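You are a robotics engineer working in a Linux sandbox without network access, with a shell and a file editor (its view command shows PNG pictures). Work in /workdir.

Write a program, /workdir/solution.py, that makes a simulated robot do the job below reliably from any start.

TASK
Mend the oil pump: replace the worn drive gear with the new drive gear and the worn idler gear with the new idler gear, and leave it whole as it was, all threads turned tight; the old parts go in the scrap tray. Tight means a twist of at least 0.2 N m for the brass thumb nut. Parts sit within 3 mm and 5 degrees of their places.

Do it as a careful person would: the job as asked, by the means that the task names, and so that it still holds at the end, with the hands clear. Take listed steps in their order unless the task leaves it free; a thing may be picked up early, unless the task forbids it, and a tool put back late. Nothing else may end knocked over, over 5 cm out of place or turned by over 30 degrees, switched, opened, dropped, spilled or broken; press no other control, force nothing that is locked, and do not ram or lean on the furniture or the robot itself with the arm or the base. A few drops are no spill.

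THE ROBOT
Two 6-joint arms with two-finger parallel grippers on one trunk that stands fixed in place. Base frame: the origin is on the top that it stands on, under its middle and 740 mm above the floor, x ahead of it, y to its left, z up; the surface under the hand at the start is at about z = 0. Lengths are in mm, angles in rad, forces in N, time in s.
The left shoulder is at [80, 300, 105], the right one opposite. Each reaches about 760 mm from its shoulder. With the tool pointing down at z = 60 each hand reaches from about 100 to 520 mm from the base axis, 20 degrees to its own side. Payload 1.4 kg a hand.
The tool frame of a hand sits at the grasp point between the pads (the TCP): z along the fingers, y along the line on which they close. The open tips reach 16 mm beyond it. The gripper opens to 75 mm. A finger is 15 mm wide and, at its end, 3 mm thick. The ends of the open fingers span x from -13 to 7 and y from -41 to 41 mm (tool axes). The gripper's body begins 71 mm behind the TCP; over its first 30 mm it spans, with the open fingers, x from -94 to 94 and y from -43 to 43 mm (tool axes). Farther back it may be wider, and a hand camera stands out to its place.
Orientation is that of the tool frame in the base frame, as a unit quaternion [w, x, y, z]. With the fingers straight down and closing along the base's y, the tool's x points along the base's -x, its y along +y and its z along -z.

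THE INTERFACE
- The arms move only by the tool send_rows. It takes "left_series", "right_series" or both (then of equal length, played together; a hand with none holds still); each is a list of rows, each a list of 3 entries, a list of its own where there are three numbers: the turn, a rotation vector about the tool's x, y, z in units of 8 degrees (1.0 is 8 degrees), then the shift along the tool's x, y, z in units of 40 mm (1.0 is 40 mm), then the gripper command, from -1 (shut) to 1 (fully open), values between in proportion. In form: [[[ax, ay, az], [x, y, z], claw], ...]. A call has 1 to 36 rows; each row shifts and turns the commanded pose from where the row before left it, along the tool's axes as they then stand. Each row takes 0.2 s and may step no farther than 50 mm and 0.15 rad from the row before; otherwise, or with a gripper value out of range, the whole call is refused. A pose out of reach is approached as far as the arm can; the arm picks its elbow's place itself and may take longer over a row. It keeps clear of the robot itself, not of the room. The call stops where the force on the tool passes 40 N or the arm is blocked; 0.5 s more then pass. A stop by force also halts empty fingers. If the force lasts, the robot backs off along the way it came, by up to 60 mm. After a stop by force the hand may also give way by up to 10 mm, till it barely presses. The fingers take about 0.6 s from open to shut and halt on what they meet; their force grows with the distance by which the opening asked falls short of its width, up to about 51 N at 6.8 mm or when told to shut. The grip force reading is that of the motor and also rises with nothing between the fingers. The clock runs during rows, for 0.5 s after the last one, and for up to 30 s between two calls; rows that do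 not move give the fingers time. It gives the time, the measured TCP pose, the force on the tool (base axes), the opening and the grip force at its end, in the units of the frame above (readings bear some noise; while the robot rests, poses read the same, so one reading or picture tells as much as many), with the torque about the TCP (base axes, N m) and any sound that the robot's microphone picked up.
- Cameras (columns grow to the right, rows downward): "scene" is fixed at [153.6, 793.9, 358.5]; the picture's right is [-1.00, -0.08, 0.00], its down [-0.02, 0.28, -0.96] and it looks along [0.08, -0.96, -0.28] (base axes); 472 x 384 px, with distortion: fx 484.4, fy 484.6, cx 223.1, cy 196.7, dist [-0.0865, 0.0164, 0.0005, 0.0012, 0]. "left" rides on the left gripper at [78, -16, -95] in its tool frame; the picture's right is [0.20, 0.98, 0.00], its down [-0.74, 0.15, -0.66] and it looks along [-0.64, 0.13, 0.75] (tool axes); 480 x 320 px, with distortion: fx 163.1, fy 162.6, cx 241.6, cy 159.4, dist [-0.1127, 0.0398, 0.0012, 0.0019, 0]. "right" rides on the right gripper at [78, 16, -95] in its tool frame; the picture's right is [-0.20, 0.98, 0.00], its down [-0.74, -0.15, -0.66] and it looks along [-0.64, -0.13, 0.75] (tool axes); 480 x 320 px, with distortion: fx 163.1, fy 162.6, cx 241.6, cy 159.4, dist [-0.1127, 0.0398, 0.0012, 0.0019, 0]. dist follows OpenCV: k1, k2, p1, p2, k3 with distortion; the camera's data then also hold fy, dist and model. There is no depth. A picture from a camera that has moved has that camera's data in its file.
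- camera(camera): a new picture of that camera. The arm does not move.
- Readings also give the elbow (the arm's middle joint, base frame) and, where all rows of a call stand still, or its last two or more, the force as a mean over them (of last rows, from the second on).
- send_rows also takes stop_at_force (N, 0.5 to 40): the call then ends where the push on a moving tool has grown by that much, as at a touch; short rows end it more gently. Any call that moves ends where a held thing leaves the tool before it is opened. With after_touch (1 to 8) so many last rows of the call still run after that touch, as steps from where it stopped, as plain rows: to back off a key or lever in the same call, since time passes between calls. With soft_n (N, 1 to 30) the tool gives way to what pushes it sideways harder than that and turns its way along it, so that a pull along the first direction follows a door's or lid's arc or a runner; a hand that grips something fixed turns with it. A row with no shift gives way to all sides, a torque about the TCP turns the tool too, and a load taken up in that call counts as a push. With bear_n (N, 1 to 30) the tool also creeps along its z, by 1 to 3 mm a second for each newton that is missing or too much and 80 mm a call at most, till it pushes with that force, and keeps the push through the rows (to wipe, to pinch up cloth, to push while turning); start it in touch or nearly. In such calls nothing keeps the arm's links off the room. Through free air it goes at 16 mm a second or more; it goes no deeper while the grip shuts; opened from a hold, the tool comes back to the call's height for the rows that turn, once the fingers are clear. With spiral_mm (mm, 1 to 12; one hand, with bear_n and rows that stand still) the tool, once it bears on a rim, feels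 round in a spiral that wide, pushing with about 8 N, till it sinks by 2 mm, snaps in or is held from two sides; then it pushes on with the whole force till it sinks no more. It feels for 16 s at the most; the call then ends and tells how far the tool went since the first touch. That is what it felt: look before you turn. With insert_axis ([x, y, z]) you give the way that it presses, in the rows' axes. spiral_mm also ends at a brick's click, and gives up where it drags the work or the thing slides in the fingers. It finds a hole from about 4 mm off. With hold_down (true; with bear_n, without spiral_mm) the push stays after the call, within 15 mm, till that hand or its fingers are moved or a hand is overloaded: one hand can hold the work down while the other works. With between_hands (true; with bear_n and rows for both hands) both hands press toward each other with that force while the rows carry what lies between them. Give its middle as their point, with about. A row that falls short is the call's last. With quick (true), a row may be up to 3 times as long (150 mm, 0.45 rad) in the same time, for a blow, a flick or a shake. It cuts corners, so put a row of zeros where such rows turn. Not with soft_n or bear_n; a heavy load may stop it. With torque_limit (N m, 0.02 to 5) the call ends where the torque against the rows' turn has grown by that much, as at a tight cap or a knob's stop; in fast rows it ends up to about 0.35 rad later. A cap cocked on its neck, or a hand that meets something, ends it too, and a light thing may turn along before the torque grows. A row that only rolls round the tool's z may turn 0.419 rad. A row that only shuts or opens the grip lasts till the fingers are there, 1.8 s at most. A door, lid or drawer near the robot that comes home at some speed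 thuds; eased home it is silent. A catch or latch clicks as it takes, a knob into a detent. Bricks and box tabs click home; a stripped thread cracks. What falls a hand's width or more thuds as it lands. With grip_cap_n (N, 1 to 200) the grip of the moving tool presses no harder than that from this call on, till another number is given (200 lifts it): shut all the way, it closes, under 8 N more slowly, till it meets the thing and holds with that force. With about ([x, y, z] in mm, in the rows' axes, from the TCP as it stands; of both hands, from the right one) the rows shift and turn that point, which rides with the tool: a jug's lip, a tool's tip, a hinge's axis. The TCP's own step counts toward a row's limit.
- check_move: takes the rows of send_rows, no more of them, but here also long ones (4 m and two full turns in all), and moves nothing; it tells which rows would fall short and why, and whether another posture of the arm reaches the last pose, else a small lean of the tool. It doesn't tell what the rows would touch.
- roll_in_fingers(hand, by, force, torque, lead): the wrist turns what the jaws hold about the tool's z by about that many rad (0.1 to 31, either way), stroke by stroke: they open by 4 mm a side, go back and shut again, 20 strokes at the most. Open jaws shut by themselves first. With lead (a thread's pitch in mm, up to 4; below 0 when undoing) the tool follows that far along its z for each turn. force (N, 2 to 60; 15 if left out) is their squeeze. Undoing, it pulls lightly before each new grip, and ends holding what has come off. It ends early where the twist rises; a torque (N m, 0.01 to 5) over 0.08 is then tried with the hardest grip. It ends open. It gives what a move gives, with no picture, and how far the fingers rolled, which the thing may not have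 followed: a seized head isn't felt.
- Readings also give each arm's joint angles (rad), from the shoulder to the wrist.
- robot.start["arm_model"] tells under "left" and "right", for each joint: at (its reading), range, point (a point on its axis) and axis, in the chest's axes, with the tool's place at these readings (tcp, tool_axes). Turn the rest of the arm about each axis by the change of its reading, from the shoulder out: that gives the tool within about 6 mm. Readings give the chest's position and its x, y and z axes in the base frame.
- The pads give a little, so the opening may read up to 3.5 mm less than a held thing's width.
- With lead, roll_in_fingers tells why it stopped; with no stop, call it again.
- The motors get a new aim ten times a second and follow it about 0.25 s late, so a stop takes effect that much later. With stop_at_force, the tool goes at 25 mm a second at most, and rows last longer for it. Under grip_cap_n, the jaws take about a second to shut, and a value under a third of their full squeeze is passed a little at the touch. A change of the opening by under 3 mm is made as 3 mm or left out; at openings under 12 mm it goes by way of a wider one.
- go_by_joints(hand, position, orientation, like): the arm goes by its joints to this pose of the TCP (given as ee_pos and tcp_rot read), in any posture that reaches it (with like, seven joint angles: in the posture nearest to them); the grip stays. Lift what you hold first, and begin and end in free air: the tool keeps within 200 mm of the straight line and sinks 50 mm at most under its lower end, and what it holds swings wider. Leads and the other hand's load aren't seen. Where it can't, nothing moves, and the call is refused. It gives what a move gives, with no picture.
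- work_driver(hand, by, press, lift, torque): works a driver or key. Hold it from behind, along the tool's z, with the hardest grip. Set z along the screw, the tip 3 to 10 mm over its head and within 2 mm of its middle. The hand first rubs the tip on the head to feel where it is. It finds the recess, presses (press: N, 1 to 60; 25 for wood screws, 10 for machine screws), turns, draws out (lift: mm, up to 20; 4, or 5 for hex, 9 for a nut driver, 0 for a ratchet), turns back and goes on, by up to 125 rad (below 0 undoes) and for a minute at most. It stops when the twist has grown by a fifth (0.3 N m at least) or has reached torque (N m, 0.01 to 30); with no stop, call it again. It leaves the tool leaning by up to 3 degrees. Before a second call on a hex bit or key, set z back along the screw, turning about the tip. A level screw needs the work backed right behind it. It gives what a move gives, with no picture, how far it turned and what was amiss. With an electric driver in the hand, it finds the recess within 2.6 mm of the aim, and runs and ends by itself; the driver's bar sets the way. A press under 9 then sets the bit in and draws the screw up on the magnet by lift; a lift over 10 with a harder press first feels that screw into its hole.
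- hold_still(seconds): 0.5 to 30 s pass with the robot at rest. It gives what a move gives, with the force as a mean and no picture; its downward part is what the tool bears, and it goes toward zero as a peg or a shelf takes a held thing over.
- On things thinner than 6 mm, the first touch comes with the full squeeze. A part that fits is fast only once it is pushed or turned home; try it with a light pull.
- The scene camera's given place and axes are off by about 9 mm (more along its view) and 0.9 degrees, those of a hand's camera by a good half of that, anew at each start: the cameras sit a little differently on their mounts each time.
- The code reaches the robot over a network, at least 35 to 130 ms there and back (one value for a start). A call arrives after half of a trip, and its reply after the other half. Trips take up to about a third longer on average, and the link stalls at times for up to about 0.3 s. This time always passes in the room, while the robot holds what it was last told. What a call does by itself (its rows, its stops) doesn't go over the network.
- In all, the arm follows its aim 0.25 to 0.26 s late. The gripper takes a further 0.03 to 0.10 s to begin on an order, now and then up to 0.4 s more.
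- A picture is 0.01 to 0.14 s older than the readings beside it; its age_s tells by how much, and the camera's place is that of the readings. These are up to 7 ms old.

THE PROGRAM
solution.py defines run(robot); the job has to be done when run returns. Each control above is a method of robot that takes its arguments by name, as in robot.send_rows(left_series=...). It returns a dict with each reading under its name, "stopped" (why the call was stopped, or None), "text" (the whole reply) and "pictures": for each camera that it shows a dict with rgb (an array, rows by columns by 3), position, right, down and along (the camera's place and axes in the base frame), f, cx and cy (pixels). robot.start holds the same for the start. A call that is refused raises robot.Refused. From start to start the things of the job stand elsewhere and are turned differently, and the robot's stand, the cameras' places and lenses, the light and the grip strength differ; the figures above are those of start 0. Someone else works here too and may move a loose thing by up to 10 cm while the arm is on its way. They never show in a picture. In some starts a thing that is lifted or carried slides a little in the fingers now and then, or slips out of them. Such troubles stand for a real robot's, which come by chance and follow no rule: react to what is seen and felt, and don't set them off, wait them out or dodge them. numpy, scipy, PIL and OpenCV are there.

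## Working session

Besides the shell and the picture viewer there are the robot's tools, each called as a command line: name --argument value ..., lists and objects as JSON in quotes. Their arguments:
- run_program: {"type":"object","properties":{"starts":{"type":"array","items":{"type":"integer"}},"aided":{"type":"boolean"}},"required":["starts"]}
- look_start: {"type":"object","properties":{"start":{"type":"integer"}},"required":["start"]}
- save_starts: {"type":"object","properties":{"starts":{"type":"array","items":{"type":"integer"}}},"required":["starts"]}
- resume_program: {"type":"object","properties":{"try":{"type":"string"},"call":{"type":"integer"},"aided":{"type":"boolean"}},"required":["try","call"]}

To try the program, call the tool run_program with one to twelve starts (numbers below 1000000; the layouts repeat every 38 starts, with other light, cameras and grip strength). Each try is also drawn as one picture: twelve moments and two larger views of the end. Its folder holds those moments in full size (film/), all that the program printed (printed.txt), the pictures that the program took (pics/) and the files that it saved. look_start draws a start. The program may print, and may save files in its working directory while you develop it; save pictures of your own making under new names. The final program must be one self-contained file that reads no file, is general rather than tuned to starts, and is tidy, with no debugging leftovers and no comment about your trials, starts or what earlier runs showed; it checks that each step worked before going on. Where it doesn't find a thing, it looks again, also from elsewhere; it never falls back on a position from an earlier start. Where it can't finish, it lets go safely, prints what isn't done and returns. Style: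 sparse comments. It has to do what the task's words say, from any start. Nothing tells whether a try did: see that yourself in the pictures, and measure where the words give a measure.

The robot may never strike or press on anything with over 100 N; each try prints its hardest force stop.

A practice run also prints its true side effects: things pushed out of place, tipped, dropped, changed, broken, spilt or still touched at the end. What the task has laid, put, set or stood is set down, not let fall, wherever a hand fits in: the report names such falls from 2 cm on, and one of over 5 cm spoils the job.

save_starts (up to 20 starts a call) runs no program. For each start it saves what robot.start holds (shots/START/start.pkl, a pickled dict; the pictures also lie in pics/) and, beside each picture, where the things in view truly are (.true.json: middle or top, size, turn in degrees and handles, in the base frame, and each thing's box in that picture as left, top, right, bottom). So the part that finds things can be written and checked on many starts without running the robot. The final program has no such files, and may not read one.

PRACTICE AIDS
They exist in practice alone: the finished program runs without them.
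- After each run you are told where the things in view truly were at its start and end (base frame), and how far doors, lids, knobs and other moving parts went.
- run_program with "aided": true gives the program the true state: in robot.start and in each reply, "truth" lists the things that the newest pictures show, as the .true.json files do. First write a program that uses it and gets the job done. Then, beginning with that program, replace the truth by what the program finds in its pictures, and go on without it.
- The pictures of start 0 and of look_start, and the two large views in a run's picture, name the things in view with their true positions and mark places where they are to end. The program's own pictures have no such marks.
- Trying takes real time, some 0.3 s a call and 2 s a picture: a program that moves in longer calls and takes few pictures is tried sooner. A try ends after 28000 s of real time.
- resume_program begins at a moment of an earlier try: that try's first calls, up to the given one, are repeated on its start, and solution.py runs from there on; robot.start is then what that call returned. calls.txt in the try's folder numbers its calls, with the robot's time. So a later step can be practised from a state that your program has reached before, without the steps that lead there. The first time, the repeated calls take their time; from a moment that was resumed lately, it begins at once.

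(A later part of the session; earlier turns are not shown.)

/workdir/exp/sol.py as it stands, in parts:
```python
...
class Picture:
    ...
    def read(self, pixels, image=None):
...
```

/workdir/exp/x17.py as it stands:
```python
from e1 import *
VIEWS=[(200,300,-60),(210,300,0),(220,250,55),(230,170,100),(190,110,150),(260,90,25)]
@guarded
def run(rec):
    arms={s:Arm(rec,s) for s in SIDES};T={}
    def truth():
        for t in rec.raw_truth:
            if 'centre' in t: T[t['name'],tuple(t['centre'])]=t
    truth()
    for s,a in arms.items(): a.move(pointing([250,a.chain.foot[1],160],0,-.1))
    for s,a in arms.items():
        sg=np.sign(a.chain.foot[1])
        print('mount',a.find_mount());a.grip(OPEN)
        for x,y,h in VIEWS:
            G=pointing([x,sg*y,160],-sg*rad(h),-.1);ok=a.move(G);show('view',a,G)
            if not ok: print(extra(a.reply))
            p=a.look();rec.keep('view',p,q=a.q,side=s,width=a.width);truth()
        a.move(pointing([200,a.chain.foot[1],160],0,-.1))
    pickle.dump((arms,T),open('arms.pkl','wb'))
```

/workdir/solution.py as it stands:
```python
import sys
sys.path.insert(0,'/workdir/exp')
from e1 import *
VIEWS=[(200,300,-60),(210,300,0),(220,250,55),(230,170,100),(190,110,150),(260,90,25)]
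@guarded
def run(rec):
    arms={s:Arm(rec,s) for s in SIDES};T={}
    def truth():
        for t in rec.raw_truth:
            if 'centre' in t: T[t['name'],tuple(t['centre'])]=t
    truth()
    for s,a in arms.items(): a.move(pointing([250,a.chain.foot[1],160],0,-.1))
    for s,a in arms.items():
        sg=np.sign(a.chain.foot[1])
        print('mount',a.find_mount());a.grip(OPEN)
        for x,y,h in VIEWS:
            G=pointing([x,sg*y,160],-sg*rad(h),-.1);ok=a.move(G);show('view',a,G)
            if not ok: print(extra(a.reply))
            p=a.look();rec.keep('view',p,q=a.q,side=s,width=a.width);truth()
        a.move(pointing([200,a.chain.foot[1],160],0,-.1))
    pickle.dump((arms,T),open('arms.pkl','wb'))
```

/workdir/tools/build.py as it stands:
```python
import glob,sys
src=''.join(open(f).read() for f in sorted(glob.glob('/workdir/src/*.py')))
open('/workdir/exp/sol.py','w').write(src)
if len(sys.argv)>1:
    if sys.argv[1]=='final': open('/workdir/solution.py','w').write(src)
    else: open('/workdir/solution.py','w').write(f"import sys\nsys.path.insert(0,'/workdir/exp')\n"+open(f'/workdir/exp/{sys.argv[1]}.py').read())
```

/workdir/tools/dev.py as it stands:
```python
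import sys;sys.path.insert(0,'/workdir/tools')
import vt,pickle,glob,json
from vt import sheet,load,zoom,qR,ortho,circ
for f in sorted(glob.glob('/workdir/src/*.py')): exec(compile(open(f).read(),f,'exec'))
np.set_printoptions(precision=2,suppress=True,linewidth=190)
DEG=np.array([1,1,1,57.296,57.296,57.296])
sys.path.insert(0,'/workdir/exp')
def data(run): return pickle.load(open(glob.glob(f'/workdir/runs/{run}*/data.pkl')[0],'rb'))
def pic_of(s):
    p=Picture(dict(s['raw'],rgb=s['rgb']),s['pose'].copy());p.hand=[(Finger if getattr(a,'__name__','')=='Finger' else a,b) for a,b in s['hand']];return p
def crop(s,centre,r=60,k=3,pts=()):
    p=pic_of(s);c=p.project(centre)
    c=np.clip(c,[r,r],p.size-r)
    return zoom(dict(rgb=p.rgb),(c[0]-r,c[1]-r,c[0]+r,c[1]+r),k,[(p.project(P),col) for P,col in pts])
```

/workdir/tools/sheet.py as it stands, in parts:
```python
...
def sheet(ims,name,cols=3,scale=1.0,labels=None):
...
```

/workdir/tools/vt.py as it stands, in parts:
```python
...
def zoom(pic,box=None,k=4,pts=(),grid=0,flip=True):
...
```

View /workdir/view/a.png

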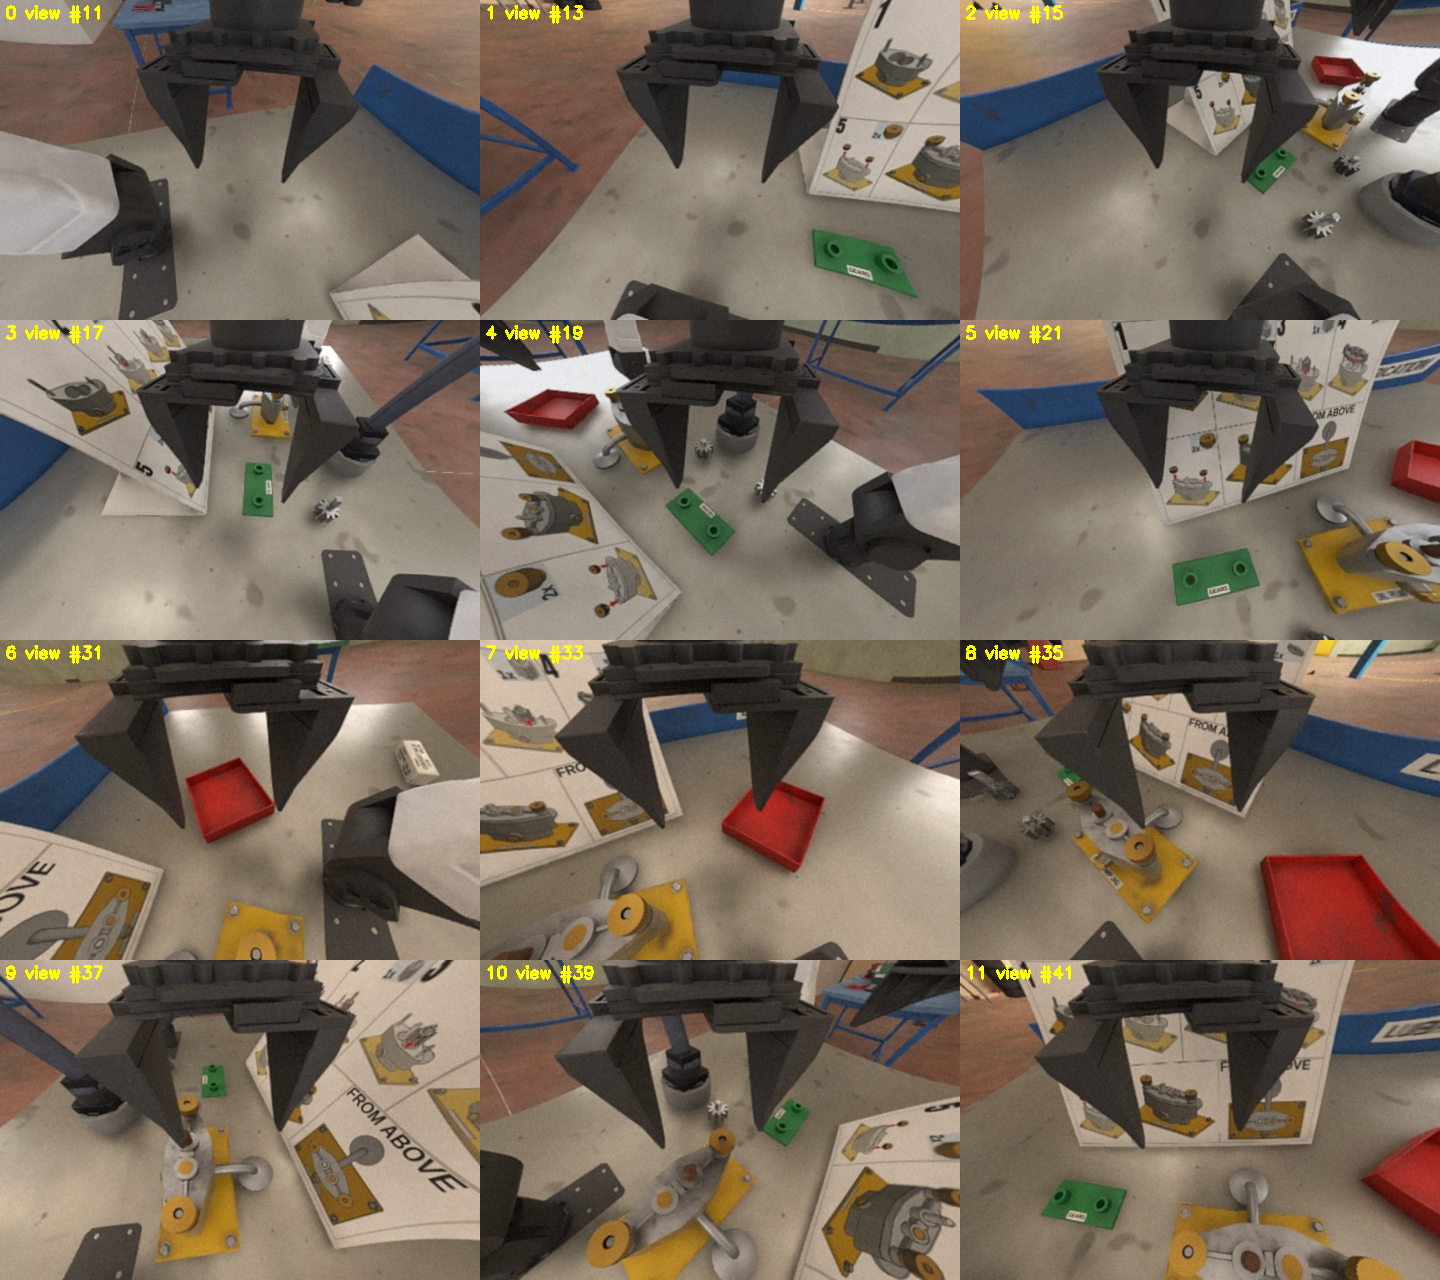

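```bash
cd /workdir && sed -i "s/;show('view',a,G)//; s/print('mount',a.find_mount())/m=a.find_mount();m>.85 or print('mount',m)/" exp/x17.py && python3 tools/build.py x17
```

```text
(no output)
```

run_program --starts '[41,42,52,54,55,63,65,66,71,75]' --aided true

```text
start 41: the program ran to its end; ended at 61 s after 42 calls; force stops 0; side effects: none; picture: runs/029_start41/film.png
truly, at the start (base frame, mm): new drive gear middle [296.0, 327.0, 34.0], turned 125.0 degrees; new idler gear middle [44.0, 84.0, 25.0], turned 158.0 degrees; pump cover middle [220.0, -50.0, 79.0], turned -90.0 degrees; brass thumb nut middle [220.0, 12.0, 95.0], turned -90.0 degrees; brass thumb nut middle [220.0, -112.0, 95.0], turned -90.0 degrees; worn drive gear middle [220.0, -34.0, 69.0], turned -90.0 degrees; scrap tray top [356.0, -298.0, 4.0], turned -72.0 degrees; scrap tray middle [356.0, -298.0, 15.0], turned -72.0 degrees; leaflet middle [513.0, 37.0, 133.0], turned -90.0 degrees
truly, at the end (base frame, mm): new drive gear middle [296.0, 327.0, 34.0], turned 125.0 degrees; new idler gear middle [44.0, 84.0, 25.0], turned 158.0 degrees; pump cover middle [220.0, -50.0, 79.0], turned -90.0 degrees; brass thumb nut middle [220.0, 12.0, 95.0], turned -90.0 degrees; brass thumb nut middle [220.0, -112.0, 95.0], turned -90.0 degrees; worn drive gear middle [220.0, -34.0, 69.0], turned -90.0 degrees; scrap tray top [356.0, -298.0, 4.0], turned -72.0 degrees; scrap tray middle [356.0, -298.0, 15.0], turned -72.0 degrees; exhaust valve box middle [-40.0, -450.0, 14.0], turned -96.0 degrees; leaflet middle [513.0, 37.0, 133.0], turned -90.0 degrees

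start 42: the program ran to its end; ended at 61 s after 42 calls; force stops 0; side effects: none; picture: runs/029_start42/film.png
truly, at the start (base frame, mm): new drive gear middle [445.0, -9.0, 34.0], turned -60.0 degrees; new idler gear middle [435.0, 191.0, 25.0], turned -113.0 degrees; pump cover middle [320.0, -150.0, 79.0], turned -90.0 degrees; brass thumb nut middle [320.0, -88.0, 95.0], turned -90.0 degrees; brass thumb nut middle [320.0, -212.0, 95.0], turned -90.0 degrees; worn drive gear middle [320.0, -134.0, 69.0], turned -90.0 degrees; scrap tray top [236.0, -354.0, 4.0], turned -88.0 degrees; scrap tray middle [236.0, -354.0, 15.0], turned -88.0 degrees; leaflet middle [616.0, -80.0, 133.0], turned -84.0 degrees
truly, at the end (base frame, mm): new drive gear middle [445.0, -9.0, 34.0], turned -60.0 degrees; new idler gear middle [435.0, 191.0, 25.0], turned -113.0 degrees; pump cover middle [320.0, -150.0, 79.0], turned -90.0 degrees; brass thumb nut middle [320.0, -88.0, 95.0], turned -90.0 degrees; brass thumb nut middle [320.0, -212.0, 95.0], turned -90.0 degrees; worn drive gear middle [320.0, -134.0, 69.0], turned -90.0 degrees; scrap tray top [236.0, -354.0, 4.0], turned -88.0 degrees; scrap tray middle [236.0, -354.0, 15.0], turned -88.0 degrees; exhaust valve box middle [60.0, -550.0, 14.0], turned -96.0 degrees

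start 52: the program ran to its end; ended at 61 s after 42 calls; force stops 0; side effects: none; picture: runs/029_start52/film.png
truly, at the start (base frame, mm): new idler gear middle [325.0, 70.0, 25.0], turned 60.0 degrees; pump cover middle [220.0, 0.0, 79.0], turned -90.0 degrees; brass thumb nut middle [220.0, 62.0, 95.0], turned -90.0 degrees; brass thumb nut middle [220.0, -62.0, 95.0], turned -90.0 degrees; worn drive gear middle [220.0, 16.0, 69.0], turned -90.0 degrees; scrap tray top [240.0, -258.0, 4.0], turned -78.0 degrees; scrap tray middle [240.0, -258.0, 15.0], turned -78.0 degrees; leaflet middle [543.0, 87.0, 133.0], turned -86.0 degrees
truly, at the end (base frame, mm): new drive gear middle [193.0, 205.0, 34.0], turned 93.0 degrees; new idler gear middle [325.0, 70.0, 25.0], turned 60.0 degrees; pump cover middle [220.0, 0.0, 79.0], turned -90.0 degrees; brass thumb nut middle [220.0, 62.0, 95.0], turned -90.0 degrees; brass thumb nut middle [220.0, -62.0, 95.0], turned -90.0 degrees; worn drive gear middle [220.0, 16.0, 69.0], turned -90.0 degrees; scrap tray top [240.0, -258.0, 4.0], turned -78.0 degrees; scrap tray middle [240.0, -258.0, 15.0], turned -78.0 degrees; exhaust valve box middle [-40.0, -400.0, 14.0], turned -96.0 degrees; leaflet middle [543.0, 87.0, 133.0], turned -86.0 degrees

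start 54: the program ran to its end; ended at 61 s after 42 calls; force stops 0; side effects: none; picture: runs/029_start54/film.png
truly, at the start (base frame, mm): new drive gear middle [231.0, -183.0, 34.0], turned 75.0 degrees; new idler gear middle [187.0, -117.0, 25.0], turned 81.0 degrees; pump cover middle [320.0, -150.0, 79.0], turned -90.0 degrees; brass thumb nut middle [320.0, -88.0, 95.0], turned -90.0 degrees; brass thumb nut middle [320.0, -212.0, 95.0], turned -90.0 degrees; worn drive gear middle [320.0, -134.0, 69.0], turned -90.0 degrees; scrap tray top [275.0, -388.0, 4.0], turned -115.0 degrees; leaflet middle [576.0, -206.0, 133.0], turned -98.0 degrees; scrap tray middle [275.0, -388.0, 15.0], turned -115.0 degrees; exhaust valve box middle [60.0, -550.0, 14.0], turned -96.0 degrees
truly, at the end (base frame, mm): new drive gear middle [231.0, -183.0, 34.0], turned 75.0 degrees; new idler gear middle [187.0, -117.0, 25.0], turned 81.0 degrees; pump cover middle [320.0, -150.0, 79.0], turned -90.0 degrees; brass thumb nut middle [320.0, -88.0, 95.0], turned -90.0 degrees; brass thumb nut middle [320.0, -212.0, 95.0], turned -90.0 degrees; worn drive gear middle [320.0, -134.0, 69.0], turned -90.0 degrees; scrap tray top [275.0, -388.0, 4.0], turned -115.0 degrees; scrap tray middle [275.0, -388.0, 15.0], turned -115.0 degrees; exhaust valve box middle [60.0, -550.0, 14.0], turned -96.0 degrees; leaflet middle [576.0, -206.0, 133.0], turned -98.0 degrees

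start 55: the program ran to its end; ended at 62 s after 42 calls; force stops 0; side effects: none; picture: runs/029_start55/film.png
truly, at the start (base frame, mm): new drive gear middle [3.0, 90.0, 34.0], turned -14.0 degrees; new idler gear middle [84.0, 72.0, 25.0], turned -159.0 degrees; pump cover middle [170.0, -100.0, 79.0], turned -90.0 degrees; brass thumb nut middle [170.0, -38.0, 95.0], turned -90.0 degrees; brass thumb nut middle [170.0, -162.0, 95.0], turned -90.0 degrees; worn drive gear middle [170.0, -84.0, 69.0], turned -90.0 degrees; leaflet middle [530.0, -186.0, 133.0], turned -86.0 degrees; scrap tray middle [238.0, -338.0, 15.0], turned -60.0 degrees
truly, at the end (base frame, mm): new drive gear middle [3.0, 90.0, 34.0], turned -14.0 degrees; new idler gear middle [84.0, 72.0, 25.0], turned -159.0 degrees; pump cover middle [170.0, -100.0, 79.0], turned -90.0 degrees; brass thumb nut middle [170.0, -38.0, 95.0], turned -90.0 degrees; brass thumb nut middle [170.0, -162.0, 95.0], turned -90.0 degrees; worn drive gear middle [170.0, -84.0, 69.0], turned -90.0 degrees; scrap tray top [238.0, -338.0, 4.0], turned -60.0 degrees; scrap tray middle [238.0, -338.0, 15.0], turned -60.0 degrees; leaflet middle [530.0, -186.0, 133.0], turned -86.0 degrees; exhaust valve box middle [-90.0, -500.0, 14.0], turned -96.0 degrees

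start 63: the program ran to its end; ended at 62 s after 42 calls; force stops 0; side effects: none; picture: runs/029_start63/film.png
truly, at the start (base frame, mm): new drive gear middle [492.0, 118.0, 34.0], turned -80.0 degrees; new idler gear middle [407.0, 197.0, 25.0], turned -127.0 degrees; pump cover middle [270.0, -100.0, 79.0], turned -90.0 degrees; brass thumb nut middle [270.0, -38.0, 95.0], turned -90.0 degrees; brass thumb nut middle [270.0, -162.0, 95.0], turned -90.0 degrees; leaflet middle [594.0, -200.0, 133.0], turned -87.0 degrees; scrap tray middle [229.0, -412.0, 15.0], turned -121.0 degrees
truly, at the end (base frame, mm): new drive gear middle [492.0, 118.0, 34.0], turned -80.0 degrees; new idler gear middle [407.0, 197.0, 25.0], turned -127.0 degrees; pump cover middle [270.0, -100.0, 79.0], turned -90.0 degrees; brass thumb nut middle [270.0, -38.0, 95.0], turned -90.0 degrees; brass thumb nut middle [270.0, -162.0, 95.0], turned -90.0 degrees; worn drive gear middle [270.0, -84.0, 69.0], turned -90.0 degrees; scrap tray top [229.0, -412.0, 4.0], turned -121.0 degrees; scrap tray middle [229.0, -412.0, 15.0], turned -121.0 degrees; exhaust valve box middle [10.0, -500.0, 14.0], turned -96.0 degrees; leaflet middle [594.0, -200.0, 133.0], turned -87.0 degrees

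start 65: the program ran to its end; ended at 60 s after 42 calls; force stops 0; side effects: none; picture: runs/029_start65/film.png
truly, at the start (base frame, mm): new drive gear middle [296.0, -45.0, 18.0], turned 175.0 degrees; new idler gear middle [86.0, 122.0, 25.0], turned 138.0 degrees; pump cover middle [220.0, 50.0, 79.0], turned -90.0 degrees; brass thumb nut middle [220.0, 112.0, 95.0], turned -90.0 degrees; brass thumb nut middle [220.0, -12.0, 95.0], turned -90.0 degrees; worn drive gear middle [220.0, 66.0, 69.0], turned -90.0 degrees; scrap tray top [357.0, -265.0, 4.0], turned -61.0 degrees; scrap tray middle [357.0, -265.0, 15.0], turned -61.0 degrees; leaflet middle [494.0, 146.0, 133.0], turned -83.0 degrees
truly, at the end (base frame, mm): new drive gear middle [296.0, -45.0, 18.0], turned 175.0 degrees; new idler gear middle [86.0, 122.0, 25.0], turned 138.0 degrees; pump cover middle [220.0, 50.0, 79.0], turned -90.0 degrees; brass thumb nut middle [220.0, 112.0, 95.0], turned -90.0 degrees; brass thumb nut middle [220.0, -12.0, 95.0], turned -90.0 degrees; worn drive gear middle [220.0, 66.0, 69.0], turned -90.0 degrees; scrap tray top [357.0, -265.0, 4.0], turned -61.0 degrees; scrap tray middle [357.0, -265.0, 15.0], turned -61.0 degrees; exhaust valve box middle [-40.0, -350.0, 14.0], turned -96.0 degrees; leaflet middle [494.0, 146.0, 133.0], turned -83.0 degrees

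start 66: the program ran to its end; ended at 62 s after 42 calls; force stops 0; side effects: none; picture: runs/029_start66/film.png
truly, at the start (base frame, mm): new drive gear middle [253.0, 264.0, 34.0], turned -112.0 degrees; new idler gear middle [213.0, 7.0, 25.0], turned 55.0 degrees; pump cover middle [120.0, -100.0, 79.0], turned -90.0 degrees; brass thumb nut middle [120.0, -38.0, 95.0], turned -90.0 degrees; worn drive gear middle [120.0, -84.0, 69.0], turned -90.0 degrees; scrap tray top [211.0, -373.0, 4.0], turned -88.0 degrees; scrap tray middle [211.0, -373.0, 15.0], turned -88.0 degrees; leaflet middle [418.0, -66.0, 133.0], turned -83.0 degrees
truly, at the end (base frame, mm): new drive gear middle [253.0, 264.0, 34.0], turned -112.0 degrees; new idler gear middle [213.0, 7.0, 25.0], turned 55.0 degrees; pump cover middle [120.0, -100.0, 79.0], turned -90.0 degrees; brass thumb nut middle [120.0, -38.0, 95.0], turned -90.0 degrees; brass thumb nut middle [120.0, -162.0, 95.0], turned -90.0 degrees; worn drive gear middle [120.0, -84.0, 69.0], turned -90.0 degrees; scrap tray top [211.0, -373.0, 4.0], turned -88.0 degrees; scrap tray middle [211.0, -373.0, 15.0], turned -88.0 degrees; leaflet middle [418.0, -66.0, 133.0], turned -83.0 degrees; exhaust valve box middle [-140.0, -500.0, 14.0], turned -96.0 degrees

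start 71: the program ran to its end; ended at 59 s after 42 calls; force stops 0; side effects: none; picture: runs/029_start71/film.png
truly, at the start (base frame, mm): new drive gear middle [301.0, 92.0, 34.0], turned -43.0 degrees; new idler gear middle [308.0, 406.0, 25.0], turned 12.0 degrees; pump cover middle [170.0, 50.0, 79.0], turned -90.0 degrees; brass thumb nut middle [170.0, 112.0, 95.0], turned -90.0 degrees; brass thumb nut middle [170.0, -12.0, 95.0], turned -90.0 degrees; worn drive gear middle [170.0, 66.0, 69.0], turned -90.0 degrees; scrap tray top [287.0, -156.0, 4.0], turned -113.0 degrees; scrap tray middle [287.0, -156.0, 15.0], turned -113.0 degrees; leaflet middle [536.0, -13.0, 133.0], turned -87.0 degrees
truly, at the end (base frame, mm): new drive gear middle [301.0, 92.0, 34.0], turned -43.0 degrees; new idler gear middle [308.0, 406.0, 25.0], turned 12.0 degrees; pump cover middle [170.0, 50.0, 79.0], turned -90.0 degrees; brass thumb nut middle [170.0, 112.0, 95.0], turned -90.0 degrees; brass thumb nut middle [170.0, -12.0, 95.0], turned -90.0 degrees; worn drive gear middle [170.0, 66.0, 69.0], turned -90.0 degrees; scrap tray top [287.0, -156.0, 4.0], turned -113.0 degrees; scrap tray middle [287.0, -156.0, 15.0], turned -113.0 degrees; exhaust valve box middle [-90.0, -350.0, 14.0], turned -96.0 degrees; leaflet middle [536.0, -13.0, 133.0], turned -87.0 degrees

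start 75: the program ran to its end; ended at 60 s after 42 calls; force stops 0; side effects: none; picture: runs/029_start75/film.png
truly, at the start (base frame, mm): new drive gear middle [368.0, 163.0, 18.0], turned -66.0 degrees; new idler gear middle [193.0, 118.0, 25.0], turned -93.0 degrees; pump cover middle [270.0, -100.0, 79.0], turned -90.0 degrees; brass thumb nut middle [270.0, -38.0, 95.0], turned -90.0 degrees; brass thumb nut middle [270.0, -162.0, 95.0], turned -90.0 degrees; worn drive gear middle [270.0, -84.0, 69.0], turned -90.0 degrees; scrap tray top [261.0, -400.0, 4.0], turned -50.0 degrees; scrap tray middle [261.0, -400.0, 15.0], turned -50.0 degrees; leaflet middle [626.0, -39.0, 133.0], turned -89.0 degrees
truly, at the end (base frame, mm): new drive gear middle [368.0, 163.0, 18.0], turned -66.0 degrees; new idler gear middle [193.0, 118.0, 25.0], turned -93.0 degrees; pump cover middle [270.0, -100.0, 79.0], turned -90.0 degrees; brass thumb nut middle [270.0, -38.0, 95.0], turned -90.0 degrees; brass thumb nut middle [270.0, -162.0, 95.0], turned -90.0 degrees; worn drive gear middle [270.0, -84.0, 69.0], turned -90.0 degrees; scrap tray top [261.0, -400.0, 4.0], turned -50.0 degrees; scrap tray middle [261.0, -400.0, 15.0], turned -50.0 degrees; exhaust valve box middle [10.0, -500.0, 14.0], turned -96.0 degrees
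```

```bash
cd /workdir; cat > /tmp/a.py <<'E'
exec(open('/workdir/tools/dev.py').read())
ims=[];L=[]
for s,i in ((41,4),(42,5),(52,1),(54,11),(55,4),(63,1),(65,11),(66,10),(71,0),(75,5),(12,10),(8,8)):
    D=data(f'02[89]_start{s}')['shots'];ims.append(zoom(D[i],None,1));L.append(f'{s} {i}')
sheet(ims,'a',3,1,L)
E
sed -i "s#runs/{run}\*/data.pkl')\[0\]#runs/{run}*/data.pkl')[0] if 'start' not in run else glob.glob(f'/workdir/runs/{run}/data.pkl')[0]#" tools/dev.py; python3 /tmp/a.py
```

```text
(no output)
```

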